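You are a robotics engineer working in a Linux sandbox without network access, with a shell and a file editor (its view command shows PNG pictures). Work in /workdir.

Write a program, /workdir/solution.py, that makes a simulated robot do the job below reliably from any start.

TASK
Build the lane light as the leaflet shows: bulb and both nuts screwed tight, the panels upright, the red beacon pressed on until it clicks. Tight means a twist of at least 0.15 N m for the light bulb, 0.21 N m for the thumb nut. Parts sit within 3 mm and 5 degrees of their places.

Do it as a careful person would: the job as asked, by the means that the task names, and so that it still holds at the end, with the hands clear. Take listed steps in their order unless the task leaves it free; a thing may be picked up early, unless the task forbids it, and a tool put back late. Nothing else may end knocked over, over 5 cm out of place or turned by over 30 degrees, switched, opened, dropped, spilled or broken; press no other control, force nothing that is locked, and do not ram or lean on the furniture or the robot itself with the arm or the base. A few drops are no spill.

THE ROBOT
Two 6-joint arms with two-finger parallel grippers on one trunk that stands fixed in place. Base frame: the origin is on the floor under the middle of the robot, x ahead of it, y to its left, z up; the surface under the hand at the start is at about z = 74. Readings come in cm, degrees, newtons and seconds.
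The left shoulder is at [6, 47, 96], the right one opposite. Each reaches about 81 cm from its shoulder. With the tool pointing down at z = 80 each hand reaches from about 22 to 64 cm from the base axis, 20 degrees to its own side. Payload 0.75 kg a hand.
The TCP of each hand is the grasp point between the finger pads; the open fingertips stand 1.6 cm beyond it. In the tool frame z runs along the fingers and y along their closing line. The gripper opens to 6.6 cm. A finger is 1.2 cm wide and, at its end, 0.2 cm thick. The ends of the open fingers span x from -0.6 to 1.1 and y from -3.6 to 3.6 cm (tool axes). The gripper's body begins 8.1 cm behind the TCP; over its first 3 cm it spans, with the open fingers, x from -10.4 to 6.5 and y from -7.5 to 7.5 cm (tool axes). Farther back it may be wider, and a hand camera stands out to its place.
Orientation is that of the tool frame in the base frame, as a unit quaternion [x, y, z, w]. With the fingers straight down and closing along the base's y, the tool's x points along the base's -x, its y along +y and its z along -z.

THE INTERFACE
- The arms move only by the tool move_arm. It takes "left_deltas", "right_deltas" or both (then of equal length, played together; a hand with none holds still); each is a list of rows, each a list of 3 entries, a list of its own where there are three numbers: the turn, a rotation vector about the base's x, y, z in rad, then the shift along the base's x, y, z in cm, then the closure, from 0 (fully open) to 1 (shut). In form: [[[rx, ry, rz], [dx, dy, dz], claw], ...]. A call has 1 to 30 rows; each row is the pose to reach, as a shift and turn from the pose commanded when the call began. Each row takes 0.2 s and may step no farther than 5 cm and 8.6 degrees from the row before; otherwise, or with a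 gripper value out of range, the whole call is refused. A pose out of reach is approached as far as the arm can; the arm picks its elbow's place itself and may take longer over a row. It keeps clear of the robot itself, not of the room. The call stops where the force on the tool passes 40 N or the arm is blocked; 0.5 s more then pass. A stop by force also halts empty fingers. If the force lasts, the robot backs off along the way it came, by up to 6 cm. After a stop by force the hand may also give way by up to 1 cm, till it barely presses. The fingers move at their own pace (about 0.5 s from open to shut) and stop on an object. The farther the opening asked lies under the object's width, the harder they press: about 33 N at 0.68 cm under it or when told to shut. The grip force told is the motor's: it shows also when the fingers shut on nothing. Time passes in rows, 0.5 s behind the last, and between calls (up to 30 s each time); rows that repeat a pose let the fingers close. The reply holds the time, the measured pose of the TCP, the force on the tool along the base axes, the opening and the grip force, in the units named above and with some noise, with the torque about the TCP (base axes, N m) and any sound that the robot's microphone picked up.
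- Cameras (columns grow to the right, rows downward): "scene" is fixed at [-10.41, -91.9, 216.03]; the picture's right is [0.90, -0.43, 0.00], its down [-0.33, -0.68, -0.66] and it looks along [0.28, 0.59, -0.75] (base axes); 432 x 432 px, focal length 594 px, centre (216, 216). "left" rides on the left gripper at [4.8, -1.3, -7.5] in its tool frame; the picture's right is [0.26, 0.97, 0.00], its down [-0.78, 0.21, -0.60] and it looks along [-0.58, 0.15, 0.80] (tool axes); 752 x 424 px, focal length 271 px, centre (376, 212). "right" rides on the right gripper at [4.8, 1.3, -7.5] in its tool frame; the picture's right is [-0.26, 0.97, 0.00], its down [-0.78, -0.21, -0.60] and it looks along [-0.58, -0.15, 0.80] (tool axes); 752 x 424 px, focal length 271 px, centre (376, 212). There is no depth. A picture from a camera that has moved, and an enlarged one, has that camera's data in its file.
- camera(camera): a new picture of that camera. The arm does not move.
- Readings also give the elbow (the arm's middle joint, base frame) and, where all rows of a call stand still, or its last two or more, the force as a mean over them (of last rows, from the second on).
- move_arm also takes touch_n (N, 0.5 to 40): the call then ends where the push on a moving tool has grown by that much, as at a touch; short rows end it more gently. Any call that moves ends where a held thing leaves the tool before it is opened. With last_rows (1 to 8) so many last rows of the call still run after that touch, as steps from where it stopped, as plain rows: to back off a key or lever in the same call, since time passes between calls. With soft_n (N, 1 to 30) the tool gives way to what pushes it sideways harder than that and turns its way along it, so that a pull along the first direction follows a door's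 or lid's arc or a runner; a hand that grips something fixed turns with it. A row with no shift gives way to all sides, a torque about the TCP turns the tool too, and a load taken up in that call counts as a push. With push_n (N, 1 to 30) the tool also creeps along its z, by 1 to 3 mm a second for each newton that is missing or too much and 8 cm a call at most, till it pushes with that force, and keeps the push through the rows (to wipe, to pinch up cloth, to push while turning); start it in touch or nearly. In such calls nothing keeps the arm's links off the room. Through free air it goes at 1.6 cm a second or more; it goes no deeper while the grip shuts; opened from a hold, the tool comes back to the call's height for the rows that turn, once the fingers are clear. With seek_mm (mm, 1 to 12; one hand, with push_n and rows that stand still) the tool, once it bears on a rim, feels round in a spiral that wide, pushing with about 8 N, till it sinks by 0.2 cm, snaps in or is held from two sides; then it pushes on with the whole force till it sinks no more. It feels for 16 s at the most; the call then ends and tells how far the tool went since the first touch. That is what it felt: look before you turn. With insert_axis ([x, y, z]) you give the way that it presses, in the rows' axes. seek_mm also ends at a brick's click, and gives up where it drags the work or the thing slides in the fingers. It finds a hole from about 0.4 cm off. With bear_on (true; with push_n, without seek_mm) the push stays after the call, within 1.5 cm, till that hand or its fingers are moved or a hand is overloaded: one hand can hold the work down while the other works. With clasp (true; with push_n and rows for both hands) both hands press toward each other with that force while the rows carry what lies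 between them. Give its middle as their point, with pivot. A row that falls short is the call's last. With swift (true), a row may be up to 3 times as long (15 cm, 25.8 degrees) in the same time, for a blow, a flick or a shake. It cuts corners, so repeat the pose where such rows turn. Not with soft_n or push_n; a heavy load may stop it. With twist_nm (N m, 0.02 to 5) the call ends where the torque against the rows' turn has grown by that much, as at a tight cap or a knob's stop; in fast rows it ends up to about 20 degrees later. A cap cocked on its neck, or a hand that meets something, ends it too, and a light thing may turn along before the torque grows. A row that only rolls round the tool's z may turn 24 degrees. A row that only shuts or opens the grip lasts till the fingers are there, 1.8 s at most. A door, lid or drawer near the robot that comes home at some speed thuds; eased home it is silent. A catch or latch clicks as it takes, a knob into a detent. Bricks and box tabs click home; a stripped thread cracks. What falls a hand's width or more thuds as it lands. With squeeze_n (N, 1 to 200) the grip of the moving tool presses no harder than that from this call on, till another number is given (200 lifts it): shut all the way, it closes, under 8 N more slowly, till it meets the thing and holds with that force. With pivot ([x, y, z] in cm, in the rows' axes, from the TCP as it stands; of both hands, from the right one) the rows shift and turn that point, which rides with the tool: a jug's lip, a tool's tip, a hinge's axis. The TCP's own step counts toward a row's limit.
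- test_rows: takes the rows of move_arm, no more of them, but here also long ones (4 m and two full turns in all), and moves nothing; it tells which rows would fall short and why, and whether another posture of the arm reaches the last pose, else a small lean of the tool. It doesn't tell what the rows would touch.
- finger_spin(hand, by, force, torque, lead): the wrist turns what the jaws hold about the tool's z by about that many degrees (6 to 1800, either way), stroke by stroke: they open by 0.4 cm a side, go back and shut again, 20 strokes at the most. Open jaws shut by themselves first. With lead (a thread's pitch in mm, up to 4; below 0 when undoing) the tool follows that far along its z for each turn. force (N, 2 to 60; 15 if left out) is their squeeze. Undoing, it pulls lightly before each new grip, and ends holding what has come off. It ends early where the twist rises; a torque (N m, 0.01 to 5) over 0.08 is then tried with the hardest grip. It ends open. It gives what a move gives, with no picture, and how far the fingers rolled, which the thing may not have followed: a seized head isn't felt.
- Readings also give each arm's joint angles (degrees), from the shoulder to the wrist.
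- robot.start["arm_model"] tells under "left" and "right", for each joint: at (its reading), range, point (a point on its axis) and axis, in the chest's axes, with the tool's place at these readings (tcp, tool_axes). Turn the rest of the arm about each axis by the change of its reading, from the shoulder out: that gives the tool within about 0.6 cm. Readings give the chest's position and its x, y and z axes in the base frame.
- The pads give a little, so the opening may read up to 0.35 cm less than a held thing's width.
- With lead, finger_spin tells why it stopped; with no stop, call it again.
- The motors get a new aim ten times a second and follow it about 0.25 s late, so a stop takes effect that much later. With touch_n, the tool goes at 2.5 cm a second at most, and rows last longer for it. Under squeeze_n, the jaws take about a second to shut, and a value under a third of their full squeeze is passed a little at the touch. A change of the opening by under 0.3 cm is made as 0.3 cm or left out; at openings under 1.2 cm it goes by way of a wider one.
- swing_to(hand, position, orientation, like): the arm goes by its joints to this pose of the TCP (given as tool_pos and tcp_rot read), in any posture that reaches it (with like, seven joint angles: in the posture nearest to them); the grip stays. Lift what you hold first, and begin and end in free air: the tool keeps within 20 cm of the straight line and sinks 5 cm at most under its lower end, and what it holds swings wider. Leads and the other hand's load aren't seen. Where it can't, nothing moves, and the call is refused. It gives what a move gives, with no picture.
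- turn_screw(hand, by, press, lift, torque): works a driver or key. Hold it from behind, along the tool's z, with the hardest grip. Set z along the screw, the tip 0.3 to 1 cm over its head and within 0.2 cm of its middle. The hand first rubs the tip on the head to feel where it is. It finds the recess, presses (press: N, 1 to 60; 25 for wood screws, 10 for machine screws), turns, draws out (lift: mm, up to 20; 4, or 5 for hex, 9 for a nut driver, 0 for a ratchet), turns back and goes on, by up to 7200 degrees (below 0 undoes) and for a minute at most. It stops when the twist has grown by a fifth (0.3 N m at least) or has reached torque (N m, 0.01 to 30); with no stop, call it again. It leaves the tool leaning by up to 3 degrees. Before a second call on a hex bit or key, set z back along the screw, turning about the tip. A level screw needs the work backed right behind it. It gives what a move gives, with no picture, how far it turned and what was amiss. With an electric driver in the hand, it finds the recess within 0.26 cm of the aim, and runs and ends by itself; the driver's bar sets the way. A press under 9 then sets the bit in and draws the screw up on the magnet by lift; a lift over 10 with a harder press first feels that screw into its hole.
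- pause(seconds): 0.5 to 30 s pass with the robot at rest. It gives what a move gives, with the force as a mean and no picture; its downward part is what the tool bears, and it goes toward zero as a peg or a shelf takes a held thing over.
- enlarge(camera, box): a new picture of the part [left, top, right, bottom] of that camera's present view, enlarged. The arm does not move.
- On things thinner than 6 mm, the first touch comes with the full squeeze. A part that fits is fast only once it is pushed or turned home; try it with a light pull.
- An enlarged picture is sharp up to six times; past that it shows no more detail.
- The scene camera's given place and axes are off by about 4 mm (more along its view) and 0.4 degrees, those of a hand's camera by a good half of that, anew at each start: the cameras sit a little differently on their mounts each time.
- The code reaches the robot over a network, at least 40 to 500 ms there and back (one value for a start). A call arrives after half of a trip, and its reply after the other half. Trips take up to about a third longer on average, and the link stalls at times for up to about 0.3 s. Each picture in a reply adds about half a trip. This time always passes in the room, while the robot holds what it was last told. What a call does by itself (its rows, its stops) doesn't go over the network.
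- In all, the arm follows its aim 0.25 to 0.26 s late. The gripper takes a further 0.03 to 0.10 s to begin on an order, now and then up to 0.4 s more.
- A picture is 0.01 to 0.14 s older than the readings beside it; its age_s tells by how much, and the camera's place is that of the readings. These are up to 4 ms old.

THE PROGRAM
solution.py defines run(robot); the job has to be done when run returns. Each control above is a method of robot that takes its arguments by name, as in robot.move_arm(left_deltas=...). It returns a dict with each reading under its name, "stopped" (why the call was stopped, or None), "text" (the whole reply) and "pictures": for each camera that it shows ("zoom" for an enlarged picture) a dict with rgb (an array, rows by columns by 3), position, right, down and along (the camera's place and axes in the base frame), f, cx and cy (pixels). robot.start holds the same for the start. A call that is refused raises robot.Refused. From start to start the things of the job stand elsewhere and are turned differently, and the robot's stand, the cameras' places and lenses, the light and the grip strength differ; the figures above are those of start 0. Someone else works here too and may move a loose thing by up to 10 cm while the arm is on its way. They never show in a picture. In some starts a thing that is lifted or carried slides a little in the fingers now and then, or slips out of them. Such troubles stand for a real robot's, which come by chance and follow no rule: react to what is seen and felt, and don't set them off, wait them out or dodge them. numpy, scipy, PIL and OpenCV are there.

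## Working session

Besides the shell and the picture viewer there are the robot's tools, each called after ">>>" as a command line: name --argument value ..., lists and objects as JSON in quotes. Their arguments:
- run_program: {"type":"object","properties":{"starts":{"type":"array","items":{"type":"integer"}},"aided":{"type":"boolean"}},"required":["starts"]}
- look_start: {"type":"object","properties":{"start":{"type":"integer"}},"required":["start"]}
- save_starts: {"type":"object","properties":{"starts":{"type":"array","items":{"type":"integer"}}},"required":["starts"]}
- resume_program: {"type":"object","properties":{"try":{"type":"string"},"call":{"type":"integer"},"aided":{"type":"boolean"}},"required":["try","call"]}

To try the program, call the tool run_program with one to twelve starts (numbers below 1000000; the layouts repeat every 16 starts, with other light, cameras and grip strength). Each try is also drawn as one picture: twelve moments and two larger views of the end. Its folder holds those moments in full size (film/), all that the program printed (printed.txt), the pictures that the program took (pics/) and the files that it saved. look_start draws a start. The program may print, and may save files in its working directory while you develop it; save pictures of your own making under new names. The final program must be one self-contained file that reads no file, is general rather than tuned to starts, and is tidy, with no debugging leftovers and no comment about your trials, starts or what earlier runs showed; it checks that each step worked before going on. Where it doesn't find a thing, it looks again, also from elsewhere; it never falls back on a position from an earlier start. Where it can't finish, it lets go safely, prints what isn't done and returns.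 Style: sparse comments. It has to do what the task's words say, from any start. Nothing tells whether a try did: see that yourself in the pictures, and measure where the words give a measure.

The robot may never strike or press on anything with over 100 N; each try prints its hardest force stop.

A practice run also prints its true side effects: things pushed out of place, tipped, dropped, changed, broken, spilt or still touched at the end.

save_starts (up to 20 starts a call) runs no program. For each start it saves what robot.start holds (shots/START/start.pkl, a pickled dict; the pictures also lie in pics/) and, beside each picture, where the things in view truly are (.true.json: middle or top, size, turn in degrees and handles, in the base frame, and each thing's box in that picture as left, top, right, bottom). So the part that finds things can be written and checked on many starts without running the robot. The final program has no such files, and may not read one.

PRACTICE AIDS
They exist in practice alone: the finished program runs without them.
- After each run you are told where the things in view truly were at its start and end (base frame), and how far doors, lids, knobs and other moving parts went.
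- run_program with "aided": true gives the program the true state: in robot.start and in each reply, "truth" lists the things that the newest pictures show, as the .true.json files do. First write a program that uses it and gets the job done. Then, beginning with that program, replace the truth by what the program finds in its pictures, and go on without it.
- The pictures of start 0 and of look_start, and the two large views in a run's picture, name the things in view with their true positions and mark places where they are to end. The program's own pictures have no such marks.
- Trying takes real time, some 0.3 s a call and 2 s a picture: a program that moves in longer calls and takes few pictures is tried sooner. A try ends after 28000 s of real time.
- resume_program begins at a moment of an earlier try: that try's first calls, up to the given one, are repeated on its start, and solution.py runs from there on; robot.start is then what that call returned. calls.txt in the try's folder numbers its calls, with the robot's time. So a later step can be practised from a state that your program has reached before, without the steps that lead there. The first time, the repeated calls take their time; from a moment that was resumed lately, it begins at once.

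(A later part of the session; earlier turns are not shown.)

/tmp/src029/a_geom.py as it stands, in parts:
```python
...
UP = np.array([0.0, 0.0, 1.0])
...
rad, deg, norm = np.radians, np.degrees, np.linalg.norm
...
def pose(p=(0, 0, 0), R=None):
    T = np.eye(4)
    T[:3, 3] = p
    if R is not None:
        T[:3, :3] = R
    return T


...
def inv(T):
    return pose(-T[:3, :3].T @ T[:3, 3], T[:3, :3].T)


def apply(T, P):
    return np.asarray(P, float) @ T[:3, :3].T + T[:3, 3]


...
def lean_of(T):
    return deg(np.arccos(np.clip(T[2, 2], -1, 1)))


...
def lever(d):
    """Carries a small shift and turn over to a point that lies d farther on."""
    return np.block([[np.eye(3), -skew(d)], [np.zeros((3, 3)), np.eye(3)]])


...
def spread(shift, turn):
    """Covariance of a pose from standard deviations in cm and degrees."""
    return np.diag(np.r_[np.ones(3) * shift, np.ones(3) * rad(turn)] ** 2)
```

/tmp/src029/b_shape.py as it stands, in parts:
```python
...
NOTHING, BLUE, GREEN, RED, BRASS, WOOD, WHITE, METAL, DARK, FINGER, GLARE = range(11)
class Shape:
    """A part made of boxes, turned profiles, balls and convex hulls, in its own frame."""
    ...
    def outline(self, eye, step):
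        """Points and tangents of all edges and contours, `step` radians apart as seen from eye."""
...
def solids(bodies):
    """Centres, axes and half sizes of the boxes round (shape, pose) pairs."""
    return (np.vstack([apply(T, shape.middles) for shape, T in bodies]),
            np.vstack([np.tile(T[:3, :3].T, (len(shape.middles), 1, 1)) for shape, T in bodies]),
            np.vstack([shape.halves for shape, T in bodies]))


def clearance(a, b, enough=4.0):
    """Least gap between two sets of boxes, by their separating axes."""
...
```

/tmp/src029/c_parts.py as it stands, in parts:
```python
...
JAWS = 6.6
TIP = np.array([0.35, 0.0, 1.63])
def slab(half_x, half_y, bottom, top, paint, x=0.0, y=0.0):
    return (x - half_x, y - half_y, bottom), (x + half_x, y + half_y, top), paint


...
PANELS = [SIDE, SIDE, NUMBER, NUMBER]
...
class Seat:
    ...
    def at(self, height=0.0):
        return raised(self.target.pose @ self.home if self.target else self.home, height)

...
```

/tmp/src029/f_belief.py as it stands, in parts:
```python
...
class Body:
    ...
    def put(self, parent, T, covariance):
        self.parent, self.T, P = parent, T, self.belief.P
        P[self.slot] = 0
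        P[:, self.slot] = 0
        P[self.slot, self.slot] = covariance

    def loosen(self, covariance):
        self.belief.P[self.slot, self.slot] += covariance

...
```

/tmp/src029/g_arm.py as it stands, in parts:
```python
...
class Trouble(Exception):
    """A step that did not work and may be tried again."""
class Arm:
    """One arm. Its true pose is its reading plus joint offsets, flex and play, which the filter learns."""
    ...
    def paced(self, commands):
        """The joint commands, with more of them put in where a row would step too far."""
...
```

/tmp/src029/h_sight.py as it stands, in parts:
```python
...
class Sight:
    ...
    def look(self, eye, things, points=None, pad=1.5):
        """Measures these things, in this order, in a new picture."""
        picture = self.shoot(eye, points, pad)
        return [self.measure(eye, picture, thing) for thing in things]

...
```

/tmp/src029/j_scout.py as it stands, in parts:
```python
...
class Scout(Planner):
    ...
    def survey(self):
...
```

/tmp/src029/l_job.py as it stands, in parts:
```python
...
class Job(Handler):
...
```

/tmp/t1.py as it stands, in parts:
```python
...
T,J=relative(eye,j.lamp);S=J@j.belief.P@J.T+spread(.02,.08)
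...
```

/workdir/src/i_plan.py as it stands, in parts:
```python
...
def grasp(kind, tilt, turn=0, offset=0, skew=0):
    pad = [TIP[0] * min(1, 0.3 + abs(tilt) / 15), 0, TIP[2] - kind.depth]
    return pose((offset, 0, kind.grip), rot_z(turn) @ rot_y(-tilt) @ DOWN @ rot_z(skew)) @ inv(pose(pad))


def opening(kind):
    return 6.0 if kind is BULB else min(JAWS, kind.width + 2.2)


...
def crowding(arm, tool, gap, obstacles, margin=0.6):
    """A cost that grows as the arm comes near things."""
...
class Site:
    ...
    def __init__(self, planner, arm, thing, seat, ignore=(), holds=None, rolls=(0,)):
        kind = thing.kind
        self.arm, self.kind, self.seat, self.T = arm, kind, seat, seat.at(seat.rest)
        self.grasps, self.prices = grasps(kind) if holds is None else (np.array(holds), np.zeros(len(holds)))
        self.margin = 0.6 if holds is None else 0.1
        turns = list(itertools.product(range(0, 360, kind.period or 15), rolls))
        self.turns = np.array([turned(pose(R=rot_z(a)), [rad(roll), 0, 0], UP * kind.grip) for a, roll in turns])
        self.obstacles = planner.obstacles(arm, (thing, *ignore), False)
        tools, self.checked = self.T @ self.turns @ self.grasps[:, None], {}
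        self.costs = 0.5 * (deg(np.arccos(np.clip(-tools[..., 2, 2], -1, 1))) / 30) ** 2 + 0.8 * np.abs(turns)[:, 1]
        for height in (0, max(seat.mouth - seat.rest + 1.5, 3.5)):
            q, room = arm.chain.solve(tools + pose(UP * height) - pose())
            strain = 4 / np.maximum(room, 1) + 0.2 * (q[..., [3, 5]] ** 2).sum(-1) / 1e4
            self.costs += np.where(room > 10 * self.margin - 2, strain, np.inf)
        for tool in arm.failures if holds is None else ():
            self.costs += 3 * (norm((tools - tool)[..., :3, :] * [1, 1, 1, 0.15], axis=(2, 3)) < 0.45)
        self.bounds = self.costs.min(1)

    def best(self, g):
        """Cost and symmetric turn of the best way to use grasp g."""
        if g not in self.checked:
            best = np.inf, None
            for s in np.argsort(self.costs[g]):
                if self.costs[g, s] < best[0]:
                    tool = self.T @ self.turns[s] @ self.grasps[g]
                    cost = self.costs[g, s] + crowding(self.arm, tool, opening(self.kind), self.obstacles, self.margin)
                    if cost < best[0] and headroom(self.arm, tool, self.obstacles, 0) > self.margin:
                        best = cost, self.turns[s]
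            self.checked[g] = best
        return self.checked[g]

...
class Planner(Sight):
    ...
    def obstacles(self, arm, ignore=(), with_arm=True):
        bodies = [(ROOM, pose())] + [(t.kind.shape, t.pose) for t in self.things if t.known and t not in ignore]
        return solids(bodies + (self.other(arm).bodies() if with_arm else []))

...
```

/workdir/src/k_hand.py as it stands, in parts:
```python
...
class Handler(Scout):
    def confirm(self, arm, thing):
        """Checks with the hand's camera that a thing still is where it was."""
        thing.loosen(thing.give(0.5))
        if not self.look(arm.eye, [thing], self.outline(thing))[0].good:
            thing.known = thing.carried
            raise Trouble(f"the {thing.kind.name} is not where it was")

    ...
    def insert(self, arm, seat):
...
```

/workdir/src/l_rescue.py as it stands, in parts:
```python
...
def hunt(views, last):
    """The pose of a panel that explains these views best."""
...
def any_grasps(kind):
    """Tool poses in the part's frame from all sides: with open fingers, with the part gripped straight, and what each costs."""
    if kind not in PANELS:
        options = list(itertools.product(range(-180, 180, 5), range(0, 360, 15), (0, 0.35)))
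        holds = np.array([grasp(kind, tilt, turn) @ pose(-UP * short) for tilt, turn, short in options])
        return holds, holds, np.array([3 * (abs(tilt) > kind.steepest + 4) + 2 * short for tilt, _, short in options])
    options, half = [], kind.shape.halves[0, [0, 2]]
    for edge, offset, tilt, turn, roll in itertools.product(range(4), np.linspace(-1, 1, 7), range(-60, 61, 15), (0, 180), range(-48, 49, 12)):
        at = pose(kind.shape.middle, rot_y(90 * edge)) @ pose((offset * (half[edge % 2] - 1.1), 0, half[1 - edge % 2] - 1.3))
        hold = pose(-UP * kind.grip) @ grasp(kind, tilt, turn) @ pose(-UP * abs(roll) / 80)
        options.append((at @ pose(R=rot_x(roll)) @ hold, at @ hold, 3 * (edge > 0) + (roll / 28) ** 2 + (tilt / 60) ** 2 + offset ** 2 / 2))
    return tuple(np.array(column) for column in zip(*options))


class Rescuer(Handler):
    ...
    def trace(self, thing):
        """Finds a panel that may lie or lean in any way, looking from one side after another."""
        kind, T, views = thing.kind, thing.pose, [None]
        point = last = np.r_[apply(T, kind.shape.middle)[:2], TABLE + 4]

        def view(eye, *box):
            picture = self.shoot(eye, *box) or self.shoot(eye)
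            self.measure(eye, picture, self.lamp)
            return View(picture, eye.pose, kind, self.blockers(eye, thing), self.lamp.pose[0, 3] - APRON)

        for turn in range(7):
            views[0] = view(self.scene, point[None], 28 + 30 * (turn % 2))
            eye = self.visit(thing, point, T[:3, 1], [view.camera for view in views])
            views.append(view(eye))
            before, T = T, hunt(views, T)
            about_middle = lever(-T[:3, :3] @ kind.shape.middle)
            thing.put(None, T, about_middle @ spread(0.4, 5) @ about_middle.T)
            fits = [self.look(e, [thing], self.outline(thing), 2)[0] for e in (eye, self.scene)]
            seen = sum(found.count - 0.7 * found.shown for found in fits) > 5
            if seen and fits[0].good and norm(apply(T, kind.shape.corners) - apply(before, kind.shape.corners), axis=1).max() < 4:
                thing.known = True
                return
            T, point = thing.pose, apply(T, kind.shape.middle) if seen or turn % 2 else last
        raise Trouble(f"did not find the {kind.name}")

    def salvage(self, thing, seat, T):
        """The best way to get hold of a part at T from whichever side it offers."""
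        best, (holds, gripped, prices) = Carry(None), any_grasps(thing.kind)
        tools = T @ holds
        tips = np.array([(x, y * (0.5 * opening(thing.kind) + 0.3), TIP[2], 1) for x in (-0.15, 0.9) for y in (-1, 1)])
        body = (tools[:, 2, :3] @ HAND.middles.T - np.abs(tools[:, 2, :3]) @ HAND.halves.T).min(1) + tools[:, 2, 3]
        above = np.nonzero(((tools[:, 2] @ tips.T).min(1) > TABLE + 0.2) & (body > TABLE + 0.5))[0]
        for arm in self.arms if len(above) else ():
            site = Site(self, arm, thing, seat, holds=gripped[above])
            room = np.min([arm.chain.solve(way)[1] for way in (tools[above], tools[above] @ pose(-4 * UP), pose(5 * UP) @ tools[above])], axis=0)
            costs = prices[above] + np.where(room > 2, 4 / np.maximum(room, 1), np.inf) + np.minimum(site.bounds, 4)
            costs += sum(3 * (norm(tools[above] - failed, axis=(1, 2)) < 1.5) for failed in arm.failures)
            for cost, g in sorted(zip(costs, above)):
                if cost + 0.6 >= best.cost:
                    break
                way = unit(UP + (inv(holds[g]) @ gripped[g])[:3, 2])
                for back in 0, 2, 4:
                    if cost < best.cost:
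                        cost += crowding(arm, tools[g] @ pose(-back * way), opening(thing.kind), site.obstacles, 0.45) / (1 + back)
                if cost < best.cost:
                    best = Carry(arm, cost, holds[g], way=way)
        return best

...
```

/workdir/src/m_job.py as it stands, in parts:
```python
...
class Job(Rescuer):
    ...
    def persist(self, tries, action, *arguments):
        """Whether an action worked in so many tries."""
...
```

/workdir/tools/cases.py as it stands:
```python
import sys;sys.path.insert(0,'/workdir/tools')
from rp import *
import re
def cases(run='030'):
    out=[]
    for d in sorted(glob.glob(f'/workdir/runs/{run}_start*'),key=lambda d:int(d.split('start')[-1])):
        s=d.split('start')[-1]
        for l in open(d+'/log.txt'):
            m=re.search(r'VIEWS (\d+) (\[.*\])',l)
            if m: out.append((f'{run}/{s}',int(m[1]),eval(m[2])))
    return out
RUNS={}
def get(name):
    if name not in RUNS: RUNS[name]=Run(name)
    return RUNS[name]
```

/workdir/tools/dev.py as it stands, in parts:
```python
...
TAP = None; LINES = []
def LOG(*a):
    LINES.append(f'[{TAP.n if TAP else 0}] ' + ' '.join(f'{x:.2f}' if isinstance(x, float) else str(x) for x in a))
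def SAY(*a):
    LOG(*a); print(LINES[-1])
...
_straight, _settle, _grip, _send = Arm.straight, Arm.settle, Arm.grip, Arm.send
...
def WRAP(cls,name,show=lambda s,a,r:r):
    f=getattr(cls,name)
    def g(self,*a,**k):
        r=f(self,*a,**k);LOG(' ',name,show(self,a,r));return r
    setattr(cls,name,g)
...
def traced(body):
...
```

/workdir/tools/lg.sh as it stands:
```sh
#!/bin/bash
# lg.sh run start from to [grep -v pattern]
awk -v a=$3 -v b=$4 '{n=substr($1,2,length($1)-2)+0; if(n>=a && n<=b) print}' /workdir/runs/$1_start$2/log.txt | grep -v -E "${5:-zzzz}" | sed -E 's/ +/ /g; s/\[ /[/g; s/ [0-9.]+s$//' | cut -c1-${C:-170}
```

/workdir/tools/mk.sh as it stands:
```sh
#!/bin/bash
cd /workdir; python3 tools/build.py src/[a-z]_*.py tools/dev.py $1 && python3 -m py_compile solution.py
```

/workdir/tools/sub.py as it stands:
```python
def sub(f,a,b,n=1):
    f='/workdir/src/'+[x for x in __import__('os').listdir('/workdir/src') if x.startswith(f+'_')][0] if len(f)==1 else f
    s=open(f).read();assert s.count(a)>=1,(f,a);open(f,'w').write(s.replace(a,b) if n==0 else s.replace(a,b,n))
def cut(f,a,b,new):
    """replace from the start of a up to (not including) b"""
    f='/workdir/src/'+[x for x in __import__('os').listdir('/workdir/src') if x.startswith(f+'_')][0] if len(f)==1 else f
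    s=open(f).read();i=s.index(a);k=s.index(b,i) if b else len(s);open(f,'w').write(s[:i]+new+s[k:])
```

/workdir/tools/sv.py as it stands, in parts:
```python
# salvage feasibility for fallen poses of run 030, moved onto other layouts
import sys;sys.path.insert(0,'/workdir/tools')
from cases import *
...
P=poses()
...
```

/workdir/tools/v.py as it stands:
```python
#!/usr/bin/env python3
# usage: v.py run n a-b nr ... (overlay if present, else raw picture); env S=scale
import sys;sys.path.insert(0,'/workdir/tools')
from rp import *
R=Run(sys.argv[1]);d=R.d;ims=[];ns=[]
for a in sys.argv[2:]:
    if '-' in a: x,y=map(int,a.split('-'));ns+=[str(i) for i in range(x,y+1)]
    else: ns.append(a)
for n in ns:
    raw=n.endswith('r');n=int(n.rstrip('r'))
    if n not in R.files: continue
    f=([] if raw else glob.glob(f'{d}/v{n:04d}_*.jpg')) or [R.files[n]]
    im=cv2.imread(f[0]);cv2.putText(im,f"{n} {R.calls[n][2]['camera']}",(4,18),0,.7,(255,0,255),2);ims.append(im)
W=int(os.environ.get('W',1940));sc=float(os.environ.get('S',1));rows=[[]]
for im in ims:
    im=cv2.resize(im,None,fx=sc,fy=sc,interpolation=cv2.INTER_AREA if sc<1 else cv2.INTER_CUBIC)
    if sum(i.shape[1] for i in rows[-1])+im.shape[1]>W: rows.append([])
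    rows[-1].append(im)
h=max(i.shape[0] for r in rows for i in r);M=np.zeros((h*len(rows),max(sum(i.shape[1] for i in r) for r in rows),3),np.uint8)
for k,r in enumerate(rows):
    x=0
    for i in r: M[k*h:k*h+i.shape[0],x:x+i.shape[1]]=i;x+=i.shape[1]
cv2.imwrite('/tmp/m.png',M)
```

```bash
cd /workdir && cat >> tools/dev.py <<'E'
WRAP(Rescuer,'salvage',lambda s,a,r:'none' if not r.arm else f"{r.arm.name} {r.cost:.1f} at {r.grasp[:3,3]} z {r.grasp[:3,2]} way {r.way}")
def TRUE(t):
    c=apply(t.pose,t.kind.shape.middle)
    tr=[x for l in TAP.log[-2:] for x in l[3].get('truth') or () if t.kind.name in x['name']]
    tr=min(tr,key=lambda x:norm(x['centre']-c)) if tr else None
    return f"{t.kind.name} {c} lean {lean_of(t.pose):.0f}"+(f" TRUE {tr['centre']} tilt {tr['tilt']}" if tr else '')
WRAP(Job,'relocate',lambda s,a,r:'FOUND '+TRUE(a[0]))
WRAP(Rescuer,'examine',lambda s,a,r:f'{TRUE(a[0].held)} grip at {inv(a[0].held.T)[:3,3]} z {a[0].held.T[2,:3]}')
WRAP(Rescuer,'pass_over',lambda s,a,r:f'{TRUE(a[0])} by {a[0].parent.name} at {inv(a[0].T)[:3,3]} z {a[0].T[2,:3]}')
WRAP(Rescuer,'regrip')
WRAP(Job,'put_aside')
E
cat > tools/t_slip.py <<'E'
class Claws:
    def __init__(s,v): s.v=list(v)
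    def __float__(s): return s.v.pop(0) if len(s.v)>1 else s.v[0]
PENDING={};_send2=Arm.send
def send2(self,commands,**k):
    if self.held in PENDING and len(commands)>6:
        t=self.held;n=PENDING.pop(t);LOG('DROP',t.kind.name,n)
        commands=(self.paced(commands)+[commands[-1]]*9)[:n+3];self.claw=Claws([1.]*n+[1-(t.kind.width+1.2)/JAWS])
        _send(self,commands);self.claw=1.;_send(self,[self.command]*5)
    return _send2(self,commands,**k)
Arm.send=send2
E
cat tools/t_slip.py > /tmp/t1.py; cat >> /tmp/t1.py <<'E'
def body(robot):
    j=Job(robot);j.survey();rng=np.random.default_rng(int(abs(robot.start['left_tool_pos'][0])*1000))
    for t in j.panels: PENDING[t]=int(rng.integers(0,4))
    for kind in PANELS:
        if not j.persist(7,j.fit_next,kind,None): SAY('GAVE UP');break
    j.persist(3,j.finish)
run=traced(body)
E
tools/mk.sh /tmp/t1.py
```

```text
(no output)
```

>>> run_program --starts '[0,3,4,9]' --aided true

```text
start 0: the program ran to its end; ended at 202 s after 144 calls; force stops 0; side effects: none; picture: runs/031_start0/film.png
truly, at the start (base frame, cm): side panel middle [34.2, 38.7, 79.9], turned -53.0 degrees; number panel middle [41.4, 44.1, 79.9], turned -53.0 degrees; side panel middle [37.8, 41.4, 79.9], turned -53.0 degrees; number panel middle [45.0, 46.8, 79.9], turned -53.0 degrees; lamp roof middle [56.2, -8.2, 75.2], turned 134.0 degrees; light bulb middle [58.8, 18.1, 75.9], turned -13.0 degrees; thumb nut middle [39.4, -7.3, 74.7], turned 132.0 degrees; thumb nut middle [32.7, 27.3, 74.7], turned 72.0 degrees; red beacon middle [47.1, -25.9, 76.4], turned 114.0 degrees; bulb holder middle [33.0, 0.0, 75.0], turned -90.0 degrees; panel rack middle [39.8, 42.9, 75.0], turned -53.0 degrees
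truly, at the end (base frame, cm): side panel middle [30.7, 34.9, 75.4], turned -53.0 degrees; number panel middle [41.4, 44.1, 79.9], turned -53.0 degrees; side panel middle [46.0, 27.3, 82.4], turned 0.0 degrees; number panel middle [45.0, 46.8, 79.9], turned -53.0 degrees; lamp roof middle [56.2, -8.2, 75.2], turned 134.0 degrees; light bulb middle [58.8, 18.1, 75.9], turned -13.0 degrees; thumb nut middle [39.4, -7.3, 74.7], turned 132.0 degrees; thumb nut middle [32.7, 27.3, 74.7], turned 72.0 degrees; red beacon middle [47.1, -25.9, 76.4], turned 114.0 degrees; panel rack middle [39.8, 42.9, 75.0], turned -53.0 degrees
[43] setback: the side panel slipped out of the fingers
[72] setback: the side panel slipped out of the fingers
[131] setback: no hand can take the side panel to its place
[134] setback: no hand can take the side panel to its place
[137] setback: no hand can take the side panel to its place
[139] setback: no hand can take the side panel to its place
[140] setback: no hand can take the side panel to its place
[141] setback: no hand can take the side panel to its place
[142] setback: no hand can take the side panel to its place
[142] GAVE UP

start 3: the program ran to its end; ended at 507 s after 324 calls; force stops 0; side effects: none; picture: runs/031_start3/film.png
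truly, at the start (base frame, cm): side panel middle [46.9, 25.7, 79.9], turned -113.0 degrees; number panel middle [55.2, 22.2, 79.9], turned -113.0 degrees; side panel middle [51.1, 23.9, 79.9], turned -113.0 degrees; number panel middle [59.4, 20.4, 79.9], turned -113.0 degrees; lamp roof middle [65.7, -32.9, 75.2], turned 90.0 degrees; light bulb middle [31.5, 1.1, 75.9], turned -161.0 degrees; thumb nut middle [35.0, -12.4, 74.7], turned 23.0 degrees; thumb nut middle [51.7, -39.4, 74.7], turned 82.0 degrees; red beacon middle [35.7, -34.9, 76.4], turned 12.0 degrees; bulb holder middle [33.0, -25.0, 75.0], turned -90.0 degrees; panel rack middle [53.4, 23.0, 75.0], turned -113.0 degrees
truly, at the end (base frame, cm): side panel middle [46.1, -14.3, 82.5], turned -180.0 degrees; number panel middle [55.2, 22.3, 79.9], turned -113.0 degrees; side panel middle [46.0, 2.3, 82.4], turned 0.0 degrees; number panel middle [57.4, 21.0, 80.3], turned -113.0 degrees; lamp roof middle [65.7, -32.9, 75.2], turned 90.0 degrees; light bulb middle [31.5, 1.1, 75.9], turned -161.0 degrees; thumb nut middle [35.0, -12.4, 74.7], turned 23.0 degrees; thumb nut middle [51.7, -39.4, 74.7], turned 82.0 degrees; red beacon middle [35.7, -34.9, 76.4], turned 12.0 degrees; bulb holder middle [33.0, -25.0, 75.0], turned -90.0 degrees; panel rack middle [53.5, 22.9, 75.0], turned -113.0 degrees
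[48] setback: the side panel slipped out of the fingers
[146] setback: the side panel slipped out of the fingers
[234] setback: the number panel slipped out of the fingers
[260] setback: the number panel was not gripped
[274] setback: the number panel was not gripped
[288] setback: the number panel was not gripped
[302] setback: the number panel was not gripped
[316] setback: the number panel was not gripped
[321] setback: the number panel is not where it was
[321] GAVE UP

start 4: the program ran to its end; ended at 292 s after 146 calls; force stops 0; side effects: none; picture: runs/031_start4/film.png
truly, at the start (base frame, cm): side panel middle [37.2, 34.1, 79.9], turned -90.0 degrees; number panel middle [46.2, 34.1, 79.9], turned -90.0 degrees; side panel middle [41.7, 34.1, 79.9], turned -90.0 degrees; number panel middle [50.7, 34.0, 79.9], turned -90.0 degrees; lamp roof middle [51.6, -18.8, 75.2], turned -130.0 degrees; light bulb middle [30.1, 8.1, 75.9], turned -173.0 degrees; thumb nut middle [28.6, -2.0, 74.7], turned -127.0 degrees; thumb nut middle [42.8, -38.4, 74.7], turned -152.0 degrees; red beacon middle [30.6, -25.4, 76.4], turned -10.0 degrees; bulb holder middle [33.0, -10.0, 75.0], turned -90.0 degrees; panel rack middle [44.2, 34.1, 75.0], turned -90.0 degrees
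truly, at the end (base frame, cm): side panel middle [37.0, 34.1, 79.9], turned -90.0 degrees; number panel middle [46.1, 34.1, 79.9], turned -90.0 degrees; side panel middle [39.5, 33.6, 80.3], turned -90.0 degrees; number panel middle [50.6, 34.0, 79.9], turned -90.0 degrees; lamp roof middle [51.6, -18.8, 75.2], turned -130.0 degrees; light bulb middle [30.1, 8.1, 75.9], turned -173.0 degrees; thumb nut middle [28.6, -2.0, 74.7], turned -127.0 degrees; red beacon middle [30.6, -25.4, 76.4], turned -10.0 degrees; panel rack middle [44.2, 34.1, 75.0], turned -90.0 degrees
[48] setback: the side panel slipped out of the fingers
[65] setback: the side panel is not where it was
[79] setback: the side panel is not where it was
[101] setback: the side panel was not gripped
[115] setback: the side panel was not gripped
[129] setback: the side panel was not gripped
[144] setback: the side panel was not gripped
[144] GAVE UP

start 9: the program ran to its end; ended at 696 s after 386 calls; force stops 0; side effects: none; picture: runs/031_start9/film.png
truly, at the start (base frame, cm): side panel middle [43.6, 42.3, 79.9], turned -121.0 degrees; number panel middle [51.3, 37.7, 79.9], turned -121.0 degrees; side panel middle [47.5, 40.0, 79.9], turned -121.0 degrees; number panel middle [55.2, 35.3, 79.9], turned -121.0 degrees; lamp roof middle [53.7, -11.8, 75.2], turned -72.0 degrees; light bulb middle [31.4, -12.5, 75.9], turned -95.0 degrees; thumb nut middle [32.5, -22.8, 74.7], turned -52.0 degrees; thumb nut middle [34.4, 12.1, 74.7], turned -28.0 degrees; red beacon middle [40.0, -19.5, 76.4], turned 97.0 degrees; bulb holder middle [38.0, -5.0, 75.0], turned -90.0 degrees; panel rack middle [49.6, 38.7, 75.0], turned -121.0 degrees
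truly, at the end (base frame, cm): side panel middle [51.0, 5.7, 82.4], turned 0.0 degrees; number panel middle [45.7, 13.9, 82.4], turned -90.0 degrees; side panel middle [51.1, 22.2, 82.4], turned -180.0 degrees; number panel middle [56.2, 14.1, 82.4], turned 90.0 degrees; lamp roof middle [53.7, -11.8, 75.2], turned -72.0 degrees; light bulb middle [31.4, -12.5, 75.9], turned -95.0 degrees; thumb nut middle [32.5, -22.8, 74.7], turned -52.0 degrees; thumb nut middle [34.4, 12.1, 74.7], turned -28.0 degrees; red beacon middle [40.0, -19.5, 76.4], turned 97.0 degrees; panel rack middle [49.4, 38.8, 75.0], turned -122.0 degrees
[43] setback: the side panel slipped out of the fingers
[84] setback: the side panel is not where it was
[89] setback: the side panel is not where it was
[153] setback: the side panel slipped out of the fingers
[229] setback: the number panel slipped out of the fingers
[314] setback: the number panel slipped out of the fingers
```

```bash
cd /workdir && C=170 tools/lg.sh 031 4 47 102 "edge|base" | head -70; echo; C=170 tools/lg.sh 031 3 233 261 "edge|base" | head -50
```

```text
[48] PRINT setback: the side panel slipped out of the fingers
[49] grip left (2.0,) gap 2.01 0.10
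[50] straight left [0.03 0.07 0.13 -0.27 0. -0.1 ] F [0.5 0. -2.6]
[50] STEP side panel t=76
[52] travel left [31.18 38.98 101.63] miss [-0.07 -0.01 0.02 -0.03 -0.35 0.41]
[54] travel left [46.68 32.87 104.06] miss [-0.09 -0.03 0.05 -0.28 -0.1 0.01]
[56] see left side panel ok 76/76 [0.23 0.07 0.09 0.03 -2.77 -0.3 ]
[57] see scene side panel ok 45/51 [-0.03 -0.04 0.04 0.15 0.16 -0.3 ]
[59] travel left [50.63 41.71 94.4 ] miss [0.04 0.11 0.01 -0.24 -0.17 -0.23]
[61] see left side panel ok 71/76 [0.51 -0.18 0.3 -2.89 -5.29 2.05]
[62] see scene side panel ok 44/51 [-0.17 -0.12 -0.05 -0.31 0.09 0.46]
[62] relocate FOUND side panel [39.46 33.98 80.62] lean 28 TRUE [39.4, 33.6, 80.4] tilt 28
[63] plan side panel [46.07 1.07] rest 2.5 l30(4.8) 0
[63] plan side panel [46.07 1.07] rest 0 l30(5.1) 0
[63] plan side panel [46.09 17.73] rest 2.5 l0(2.6) 0
[63] plan side panel [46.09 17.73] rest 0 l0(2.6) 0
[63] plan side panel [46.07 1.07] rest 0 l30(5.1) 0
[63] plan side panel [46.09 17.73] rest 0 l0(2.6) 0
[63] salvage left 3.1 at [-1.27 0.18 10.43] z [0.5 -0.18 -0.85] way [-0. 0.09 1. ]
[63] salvage left 1.9 at [-0.1 0.16 10.36] z [0. -0.21 -0.98] way [-0. -0.1 0.99]
[63] salvage left 3.1 at [-1.27 0.18 10.43] z [0.5 -0.18 -0.85] way [-0. 0.09 1. ]
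[64] travel left [35.53 38.34 89.77] miss [0.11 0.08 0.05 0.02 0.13 0.01]
[65] see left side panel NO 30/61 [0.01 0.06 0.01 0. -0.07 0.02]
[65] PRINT setback: the side panel is not where it was
[66] straight left [-0.08 -0.09 -0.18 -0.2 0.09 0.1 ] F [0.8 0.4 -2.4]
[66] STEP side panel t=111
[67] travel left [31.15 39.03 101.43] miss [-0.1 0.03 -0.19 -0.16 0.47 -0.17]
[69] travel left [48.91 32.59 102.7 ] miss [-0.13 -0.15 0.14 -0.15 0. 0.3 ]
[71] see left side panel ok 136/169 [0.19 0.1 0.38 1.67 -5.64 -1.77]
[72] see scene side panel ok 45/50 [-0.12 -0.07 0. 0.99 3.83 -0.64]
[72] relocate FOUND side panel [39.64 33.93 80.76] lean 29 TRUE [39.4, 33.6, 80.4] tilt 28
[73] plan side panel [46.11 1.06] rest 2.5 l24(7.5) 0
[73] plan side panel [46.11 1.06] rest 0 l24(7.9) 0
[73] plan side panel [46.13 17.72] rest 2.5 l0(3.5) 0
[73] plan side panel [46.13 17.72] rest 0 l0(4.0) 0
[73] plan side panel [46.11 1.06] rest 0 l24(7.9) 0
[73] plan side panel [46.13 17.72] rest 0 l0(4.0) 0
[73] salvage left 3.2 at [1.27 0.18 10.43] z [-0.5 -0.18 -0.85] way [-0. -0.09 1. ]
[73] salvage left 1.9 at [-0.1 0.16 10.36] z [0. -0.21 -0.98] way [-0. -0.1 0.99]
[73] salvage left 3.2 at [1.27 0.18 10.43] z [-0.5 -0.18 -0.85] way [-0. -0.09 1. ]
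[76] travel left [35.36 29.62 89.73] miss [0.03 0.06 0.04 -0.17 -0.08 -0.33]
[77] see left side panel ok 59/95 [-0.42 0.07 0.25 -2.74 -0.09 1.91]
[78] straight left [-0.04 -0.11 0.03 -0.01 -0.47 -0.26] F [2.5 -3.2 -1.8]
[79] see left side panel NO 55/93 [0.01 -0.14 0.08 0.02 0.09 -0.28]
[79] PRINT setback: the side panel is not where it was
[80] straight left [-0.11 0.16 -0. -0.24 0.22 0.37] F [0.4 -0.9 -2.9]
[80] STEP side panel t=149
[82] travel left [31.23 38.9 101.79] miss [-0.03 -0.1 0.16 0.14 0.27 0.03]
[84] travel left [48.96 32.85 102.55] miss [0.12 -0.05 -0.01 -0.42 0.17 -0.03]
[86] see left side panel ok 76/76 [0.2 -0.04 -0.01 -0.52 -1.83 -0.29]
[87] see scene side panel ok 45/51 [-0.08 -0.02 0.1 -0.73 0.4 1.26]
[87] relocate FOUND side panel [39.63 34.05 80.36] lean 28 TRUE [39.4, 33.6, 80.4] tilt 28
[88] plan side panel [46.11 1.07] rest 2.5 l30(4.7) 0
[88] plan side panel [46.11 1.07] rest 0 l30(4.9) 0
[88] plan side panel [46.13 17.73] rest 2.5 l0(2.5) 0
[88] plan side panel [46.13 17.73] rest 0 l0(2.5) 0
[88] plan side panel [46.11 1.07] rest 0 l30(4.9) 0
[88] plan side panel [46.13 17.73] rest 0 l0(2.5) 0
[88] salvage left 3.5 at [-1.88 0.1 10.09] z [0.5 -0.18 -0.85] way [0. -0.09 1. ]
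[88] salvage left 1.9 at [0.1 0.16 10.36] z [0. -0.21 -0.98] way [0. 0.1 0.99]
[88] salvage left 3.5 at [-1.88 0.1 10.09] z [0.5 -0.18 -0.85] way [0. -0.09 1. ]
[90] travel left [35.71 39.05 89.13] miss [0.06 0.19 0.01 0.33 -0.41 0.2 ]
[91] see left side panel ok 53/56 [-0.35 -0.14 -0.17 -0.07 -0.07 0.03]
[92] straight left [-0.07 0.07 -0.05 0.37 -0.35 -0.07] F [0.6 0.2 1.5]
[93] see left side panel ok 55/59 [-0.01 0.01 -0. -0. -0.05 -0.11]
[94] settle left None 1 [-0.21 0.31 0.35 0.37 -0.3 0.03] -> [-0.11 -0.02 -0.08 -0.06 -0.01 0.21]
[95] straight left [-0.03 -0.09 -0.06 -0.08 -0.14 -0.16] F [-2.6 0.2 0.3]
[96] see left side panel ok 60/67 [-0.03 -0. -0.01 0.02 -0.1 -0. ]
[97] straight left [0.1 0.06 -0.01 -0.07 -0.16 -0.13] F [-2.5 1.1 1.1]
[99] settle left None 2 [0.02 0.18 0.19 -0.07 -0.16 -0.13] -> [0.08 -0.05 -0.03 -0.16 0.01 0.29]

[234] PRINT setback: the number panel slipped out of the fingers
[234] STEP number panel t=338
[236] travel left [43.93 31.73 108. ] miss [-0.06 -0.06 0.15 -0.13 -0.09 0.07]
[239] travel left [56.11 21.39 104.4 ] miss [0.02 -0.05 0.03 0.07 0.04 -0.35]
[241] see left number panel ok 199/199 [-0.13 -0.63 -0.11 -3.21 0.01 -3.02]
[242] see scene number panel ok 95/97 [0.06 0.08 -0.02 -0.03 -0.11 0.02]
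[245] travel left [56.79 28.32 99.18] miss [-0.09 -0.01 -0.24 0.45 0.51 -0.05]
[247] see left number panel ok 125/149 [0.38 -0.71 -0.2 -4.58 -3.25 -5.83]
[248] see scene number panel ok 102/118 [0.03 -0.06 -0.12 0.05 -0.02 -0.02]
[248] relocate FOUND number panel [56.98 21.56 81. ] lean 24 TRUE [56.4, 21.4, 81.1] tilt 22
[249] plan number panel [51.55 -5.94] rest 2.5 l48(7.5) 0
[249] plan number panel [51.55 -5.94] rest 0 l24(11.2) + r30(0.0) 0
[249] plan number panel [40.89 -5.94] rest 2.5 l24(4.6) 0
[249] plan number panel [40.89 -5.94] rest 0 l24(5.0) 0
[249] plan number panel [51.55 -5.94] rest 2.5 l48(7.5) 0
[249] plan number panel [40.89 -5.94] rest 0 l24(5.0) 0
[249] salvage left 4.4 at [-6.75 0. 10.29] z [0.71 0. -0.71] way [-0. 0. 1.]
[249] salvage left 2.6 at [-2.2 0. 10.32] z [0.5 0. -0.87] way [0. 0. 1.]
[249] salvage left 4.4 at [-6.75 0. 10.29] z [0.71 0. -0.71] way [-0. 0. 1.]
[250] travel left [57.84 32.9 89.54] miss [0.13 0.18 0.02 0.07 0.02 0.2 ]
[251] see left number panel ok 94/106 [-0.29 0.03 -0.14 0.2 1.93 0.62]
[252] straight left [-0.02 -0.1 0.03 0.17 0.05 -0.12] F [-5.1 -0.4 1.6]
[253] see left number panel ok 94/103 [0.01 -0.01 -0.07 -0.01 0.21 0.13]
[254] settle left None 1 [-0.05 0.28 0.43 0.18 -0.16 -0.24] -> [0.02 0.06 -0.02 -0.05 0.12 0.05]
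[255] straight left [-0.1 -0.13 0.05 -0.05 0.02 -0.18] F [1.2 0.6 1.6]
[256] see left number panel ok 85/90 [-0.02 0.01 0.03 -0.09 0.09 0.22]
[257] straight left [-0.03 0.07 -0.04 -0.16 0.04 0.05] F [1.3 0.2 1.2]
[258] settle left None 1 [-0.03 0.26 0.13 -0.16 0.04 0.05] -> [-0.06 -0.06 -0.03 -0.14 0.02 -0.05]
[259] send left 3 F [-2.5 1.5 5.6] T [0.15 0.19 -0.05] gap 1.21 [57.67 28.38 85.52] [-0.7 -42.62]
[259] grip left (0,) gap 1.21 23.30
[260] grip left (2.6,) gap 2.62 0.00
[260] PRINT setback: the number panel was not gripped
[261] straight left [0.06 0.02 0.09 0.15 -0.22 0.1 ] F [0.5 -0.6 -2. ]
[261] STEP number panel t=394
```

```bash
cd /workdir && S=0.6 tools/v.py 031/3 241 247 251 256; cp /tmp/m.png /tmp/m1.png;  S=0.6 tools/v.py 031/4 56 61 65 71 79 96
```

```text
(no output)
```

View /tmp/m1.png

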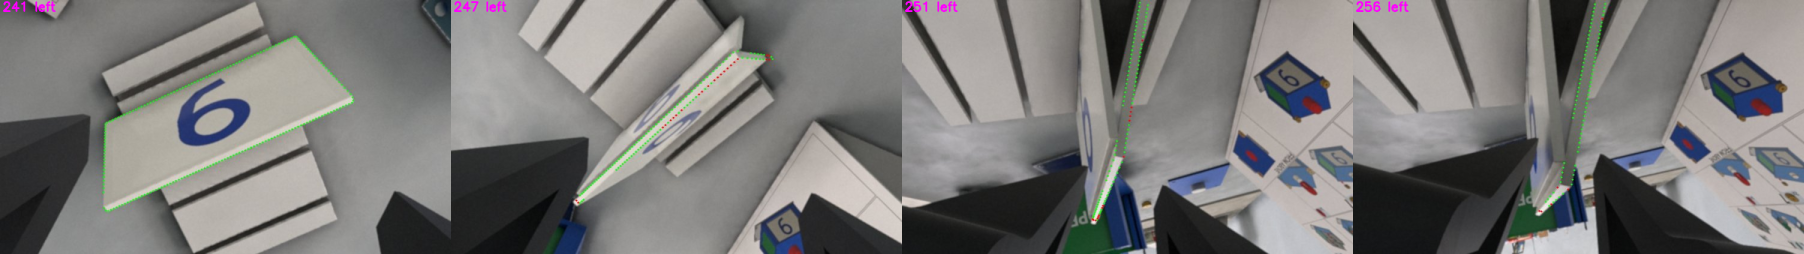

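View /tmp/m.png

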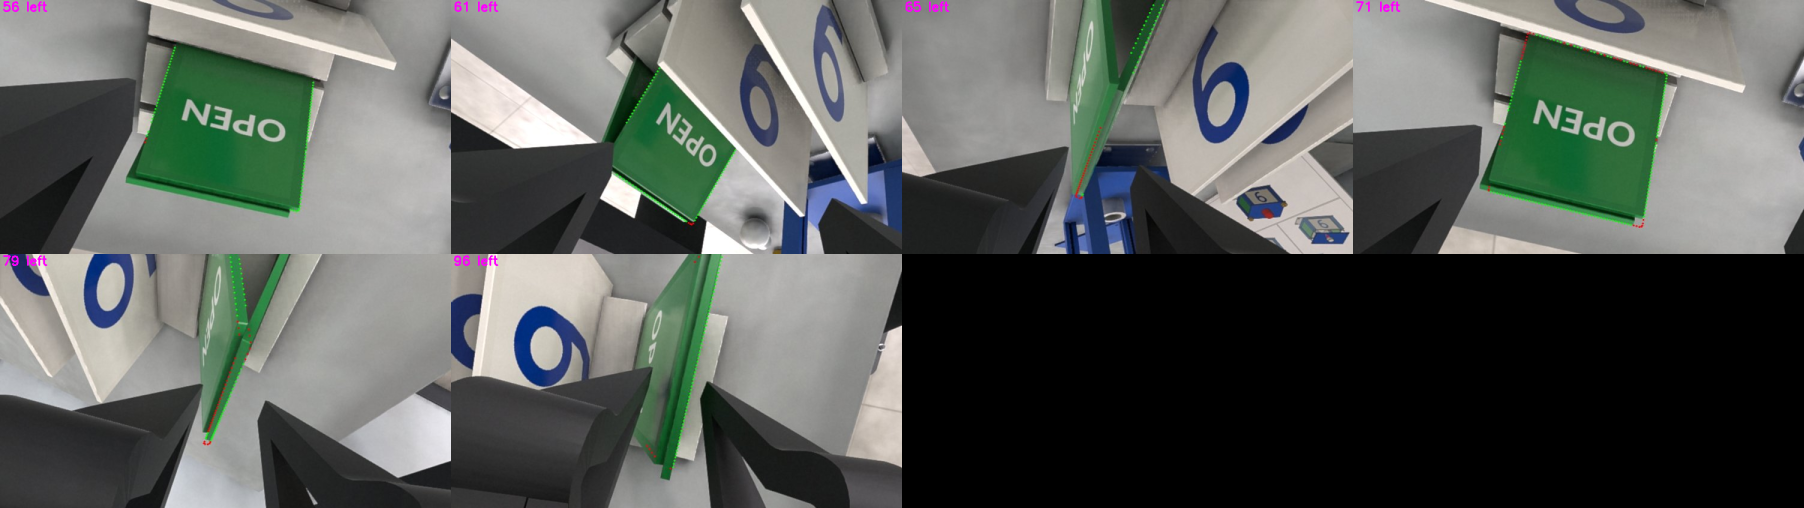

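```bash
cd /workdir && cat > /tmp/e.py <<'E'
import sys;sys.path.insert(0,'/workdir/tools')
from sub import *
sub('i','''        self.obstacles = planner.obstacles(arm, (thing, *ignore), False)
''','''        self.obstacles = planner.obstacles(arm, (thing, *ignore), False)
        self.neighbours = [(t.kind.shape, t.pose) for t in planner.panels if t.known and t is not thing and not t.fitted]
''')
sub('i','''    def best(self, g):''','''    def crowding(self, tool, margin):
        """The cost of the things round the arm; none but the part may be between the pads."""
        pads = solids([(Shape([slab(0.7, opening(self.kind) / 2, -1, TIP[2], FINGER, TIP[0])]), tool)])
        gap = clearance(pads, solids(self.neighbours), 0.8) if self.neighbours else 0.8
        return np.inf if gap < 0.2 else crowding(self.arm, tool, opening(self.kind), self.obstacles, margin) + 8 * (0.8 - gap)

    def best(self, g):''')
sub('i','crowding(self.arm, tool, opening(self.kind), self.obstacles, self.margin)\n                    if','self.crowding(tool, self.margin)\n                    if')
sub('l','crowding(arm, tools[g] @ pose(-back * way), opening(thing.kind), site.obstacles, 0.45)','site.crowding(tools[g] @ pose(-back * way), 0.45)')
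sub('l','np.linspace(-1, 1, 7)','np.linspace(-1, 1, 9)')
cut('l','            before, T = T, hunt','    def salvage','''            T = hunt(views, T)
            again = seen and norm(self.outline(thing) - apply(T, kind.shape.corners), axis=1).max() < 3
            about_middle = lever(-T[:3, :3] @ kind.shape.middle)
            if again:
                thing.loosen(about_middle @ spread(0.05, 0.5) @ about_middle.T)
            else:
                thing.put(None, T, about_middle @ spread(0.4, 5) @ about_middle.T)
            thing.known = True
            fits = [self.look(e, [thing, *neighbours], self.outline(thing), 6)[0] for e in (eye, self.scene)]
            seen = fits[0].good and sum(found.count - 0.7 * found.shown for found in fits) > 5
            if seen and again:
                return
            thing.known, T, point = False, thing.pose, apply(T, kind.shape.middle) if seen or turn % 2 else last
        raise Trouble(f"did not find the {kind.name}")

''')
sub('l','''        kind, T, views = thing.kind, thing.pose, [None]
''','''        kind, T, views, seen = thing.kind, thing.pose, [None], False
        neighbours = [t for t in self.panels if t.known and not t.fitted]
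        for panel in neighbours:
            panel.loosen(spread(0.05, [3, 0.3, 0.5]))
''')
sub('k','''        if not self.look(arm.eye, [thing], self.outline(thing))[0].good:
''','''        found = self.look(arm.eye, [thing], self.outline(thing))[0]
        if not found.good and not (thing.kind in PANELS and thing.parent is not self.rack and found.count >= 0.4 * found.shown):
''')
E
python3 /tmp/e.py; cat > /tmp/b.py <<'E'
import sys;sys.path.insert(0,'/workdir/tools')
from sv import *
for name,n,k in ('031/4',91,9),('031/3',253,11):
    j,_,_=Run(name).at(n);P.append((name,k,inv(j.rack.pose)@j.things[k].pose))
pickle.dump(P,open('/workdir/tools/rel.pkl','wb'))
E
python3 /tmp/b.py; python3 tools/sv.py | cut -d']' -f1,6-; C=150 tools/lg.sh 031 9 43 390 "edge|base|see|straight|settle|travel|plan|sink|watch|send|grip left \(2" | head -70
```

```text
0 030/0 10 lean 48 [[12.3, -0.7, 2.0] 2.4(1s) 10.6(0s) 10.7(0s) 4.7(0s) 6.1(0s) 8.7(0s) 7.3(0s)
1 030/0 8 lean 102 [[4.1, -6.5, 3.0] inf(1s) 11.9(0s) 11.8(0s) 12.0(0s) 14.5(0s) 12.1(0s) 12.2(0s)
2 030/2 10 lean 26 [[-5.8, 2.1, 1.5] 1.9(0s) 2.9(0s) 4.2(0s) 2.4(0s) 1.7(0s) 5.1(0s) 2.2(0s)
3 030/2 8 lean 102 [[-4.3, -5.8, 2.9] inf(0s) 11.3(0s) 11.4(0s) 11.3(0s) inf(0s) 11.4(0s) 11.5(0s)
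4 030/3 10 lean 45 [[-6.9, -0.6, 2.1] 9.4(1s) 10.2(0s) 10.1(0s) 8.7(0s) inf(1s) 8.8(0s) 8.6(0s)
5 030/3 9 lean 11 [[-6.4, -5.4, 1.5] 5.4(0s) 8.9(0s) 8.9(0s) 8.9(0s) 5.3(0s) 8.9(0s) 8.9(0s)
6 030/4 9 lean 110 [[3.7, 6.2, 4.1] 14.9(1s) inf(0s) 13.0(0s) 14.3(0s) inf(0s) inf(0s) inf(0s)
7 030/7 10 lean 60 [[-7.2, 6.7, 2.0] 1.9(1s) 2.8(0s) 4.4(0s) 2.3(0s) 2.7(0s) 5.1(0s) 2.4(0s)
8 030/7 8 lean 104 [[-4.7, -6.2, 2.8] inf(0s) 11.8(0s) 11.8(0s) 12.0(0s) inf(0s) 12.0(0s) 12.1(0s)
9 030/8 11 lean 88 [[-1.2, 13.5, 3.8] 12.7(0s) 11.4(0s) 10.6(0s) 9.6(0s) 11.3(0s) 9.5(0s) 9.5(0s)
10 030/8 9 lean 29 [[-2.5, -2.9, 0.6] inf(1s) 10.3(1s) 10.3(1s) 10.0(0s) 9.5(0s) 12.7(0s) 11.3(0s)
11 030/9 10 lean 43 [[-9.0, 4.5, 2.0] 1.8(0s) 3.0(0s) 4.3(0s) 2.4(0s) 2.1(0s) 5.1(0s) 2.6(0s)
12 030/9 8 lean 5 [[-3.3, -7.0, 0.7] 2.4(0s) 3.7(0s) 5.7(0s) 3.9(0s) 2.1(0s) 5.7(0s) 5.3(0s)
13 031/4 9 lean 28 [[-4.1, -2.4, 1.5] 11.5(0s) 11.3(1s) 12.7(1s) 11.3(0s) inf(0s) 13.5(0s) 11.4(1s)
14 031/3 11 lean 22 [[-7.7, 5.4, 2.1] inf(1s) 10.9(1s) inf(1s) 9.7(1s) inf(1s) 10.3(0s) 9.6(0s)
[43] PRINT setback: the side panel slipped out of the fingers
[45] STEP side panel t=66
[63] relocate FOUND side panel [39.21 44.88 75.31] lean 103 TRUE [39.3, 45.2, 75.4] tilt 103
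[64] salvage left 12.3 at [4.21 0.95 4.02] z [-0.65 -0.72 0.26] way [-0.04 -0.39 0.92]
[64] salvage left 12.3 at [4.21 0.95 4.02] z [-0.65 -0.72 0.26] way [-0.04 -0.39 0.92]
[64] salvage left 12.3 at [4.21 0.95 4.02] z [-0.65 -0.72 0.26] way [-0.04 -0.39 0.92]
[64] salvage left 12.3 at [4.21 0.95 4.02] z [-0.65 -0.72 0.26] way [-0.04 -0.39 0.92]
[64] salvage left 12.3 at [4.21 0.95 4.02] z [-0.65 -0.72 0.26] way [-0.04 -0.39 0.92]
[64] salvage left 12.3 at [4.21 0.95 4.02] z [-0.65 -0.72 0.26] way [-0.04 -0.39 0.92]
[64] salvage left 12.3 at [4.21 0.95 4.02] z [-0.65 -0.72 0.26] way [-0.04 -0.39 0.92]
[75] grip left (0,) gap 1.70 33.60
[77] pick side panel in hand [0.36 2.48 0.74 -46.45 0.42 12.6 ]
[81] examine side panel [32.28 13.89 104.03] lean 104 TRUE [32.5, 14.2, 104.1] tilt 104 grip at [5.17 0.01 4.09] z [-0.97 -0. 0.24]
[84] PRINT setback: the side panel is not where it was
[85] STEP side panel t=154
[89] PRINT setback: the side panel is not where it was
[90] STEP side panel t=166
[103] grip right (0,) gap 0.30 33.50
[108] pick side panel in hand [0.01 0.02 -0.05 0.24 -0.05 0. ]
[108] pass_over side panel [39.95 -0.42 103.69] lean 82 TRUE [40.3, -0.1, 103.8] tilt 82 by right at [-3.34 -0.05 10.2 ] z [0.87 0. -0.5 ]
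[108] regrip True
[132] grip right (2.6,) gap 2.59 0.00
[136] check side panel [-0. -8.41 0.04 -0.04 0.57]
[136] STEP side panel t=234
[149] grip left (0,) gap 0.30 33.20
[151] pick side panel in hand [-0.01 -0. -0.19 -0.13 0.3 0.01]
[151] DROP side panel 0
[153] PRINT setback: the side panel slipped out of the fingers
[155] STEP side panel t=272
[168] relocate FOUND side panel [47.07 39.64 79.82] lean 5 TRUE [47.2, 39.9, 79.9] tilt 5
[179] grip left (0,) gap 0.30 32.70
[181] pick side panel in hand [0.09 -0. -0.01 -0.2 0.02 -0.04]
[213] check side panel [0.03 8.33 0.04 -0.16 -0.52]
[213] STEP number panel t=360
[225] grip left (0,) gap 0.30 32.90
[227] pick number panel in hand [-0.03 -0. -0.15 0.28 -0.31 0.34]
[227] DROP number panel 3
[228] !! ['heard: thud']
[229] PRINT setback: the number panel slipped out of the fingers
[229] STEP number panel t=387
[243] relocate FOUND number panel [48.06 41.87 76.2 ] lean 87 TRUE [48.2, 42.2, 76.2] tilt 90
[244] salvage left 7.9 at [-6.45 0.63 10.47] z [0. -0.59 -0.81] way [0. 0.31 0.95]
[244] salvage left 7.9 at [-6.45 0.63 10.47] z [0. -0.59 -0.81] way [0. 0.31 0.95]
[244] salvage left 4.3 at [-6.45 0.63 10.47] z [0. -0.59 -0.81] way [0. 0.31 0.95]
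[244] salvage left 4.3 at [-6.45 0.63 10.47] z [0. -0.59 -0.81] way [0. 0.31 0.95]
[244] salvage left 7.9 at [-6.45 0.63 10.47] z [0. -0.59 -0.81] way [0. 0.31 0.95]
[244] salvage left 4.3 at [-6.45 0.63 10.47] z [0. -0.59 -0.81] way [0. 0.31 0.95]
[244] salvage left 4.3 at [-6.45 0.63 10.47] z [0. -0.59 -0.81] way [0. 0.31 0.95]
[256] grip left (0,) gap 1.18 33.00
[258] pick number panel in hand [-0.09 -5.63 1.61 35.95 -0.14 0.1 ]
[263] examine number panel [38.69 14.04 104.22] lean 2 TRUE [38.9, 14.3, 104.1] tilt 2 grip at [-6.52 0.01 11.01] z [-0.03 -0.01 -1. ]
[296] check number panel [-5.2 -0. 0.01 -0.61 0.01]
[296] STEP number panel t=524
[310] grip left (0,) gap 0.30 33.20
[312] pick number panel in hand [0.06 0. 0.12 0.24 -0.42 0.18]
[312] DROP number panel 3
[314] PRINT setback: the number panel slipped out of the fingers
[314] STEP number panel t=557
[327] relocate FOUND number panel [50.47 37.03 76.17] lean 90 TRUE [50.7, 37.2, 76.2] tilt 90
[328] salvage left 6.7 at [-6.86 -0.92 10.43] z [0.5 0.64 -0.58] way [-0.08 -0.34 0.94]
[328] salvage left 6.7 at [-6.86 -0.92 10.43] z [0.5 0.64 -0.58] way [-0.08 -0.34 0.94]
[328] salvage left 6.7 at [-6.86 -0.92 10.43] z [0.5 0.64 -0.58] way [-0.08 -0.34 0.94]
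[340] grip left (0,) gap 1.55 33.00
[342] pick number panel in hand [1.43 7.12 2.51 -41.64 -0.16 23.76]
[346] examine number panel [35.29 13.82 100.31] lean 30 TRUE [35.6, 14.1, 100.2] tilt 30 grip at [-7.2 -0.04 11.38] z [0.49 -0. -0.87]
[382] check number panel [5.32 0. -0.24 -0.35 -0.11]
[386] end: sim 696.40 real 604.00 cpu 101.38
```

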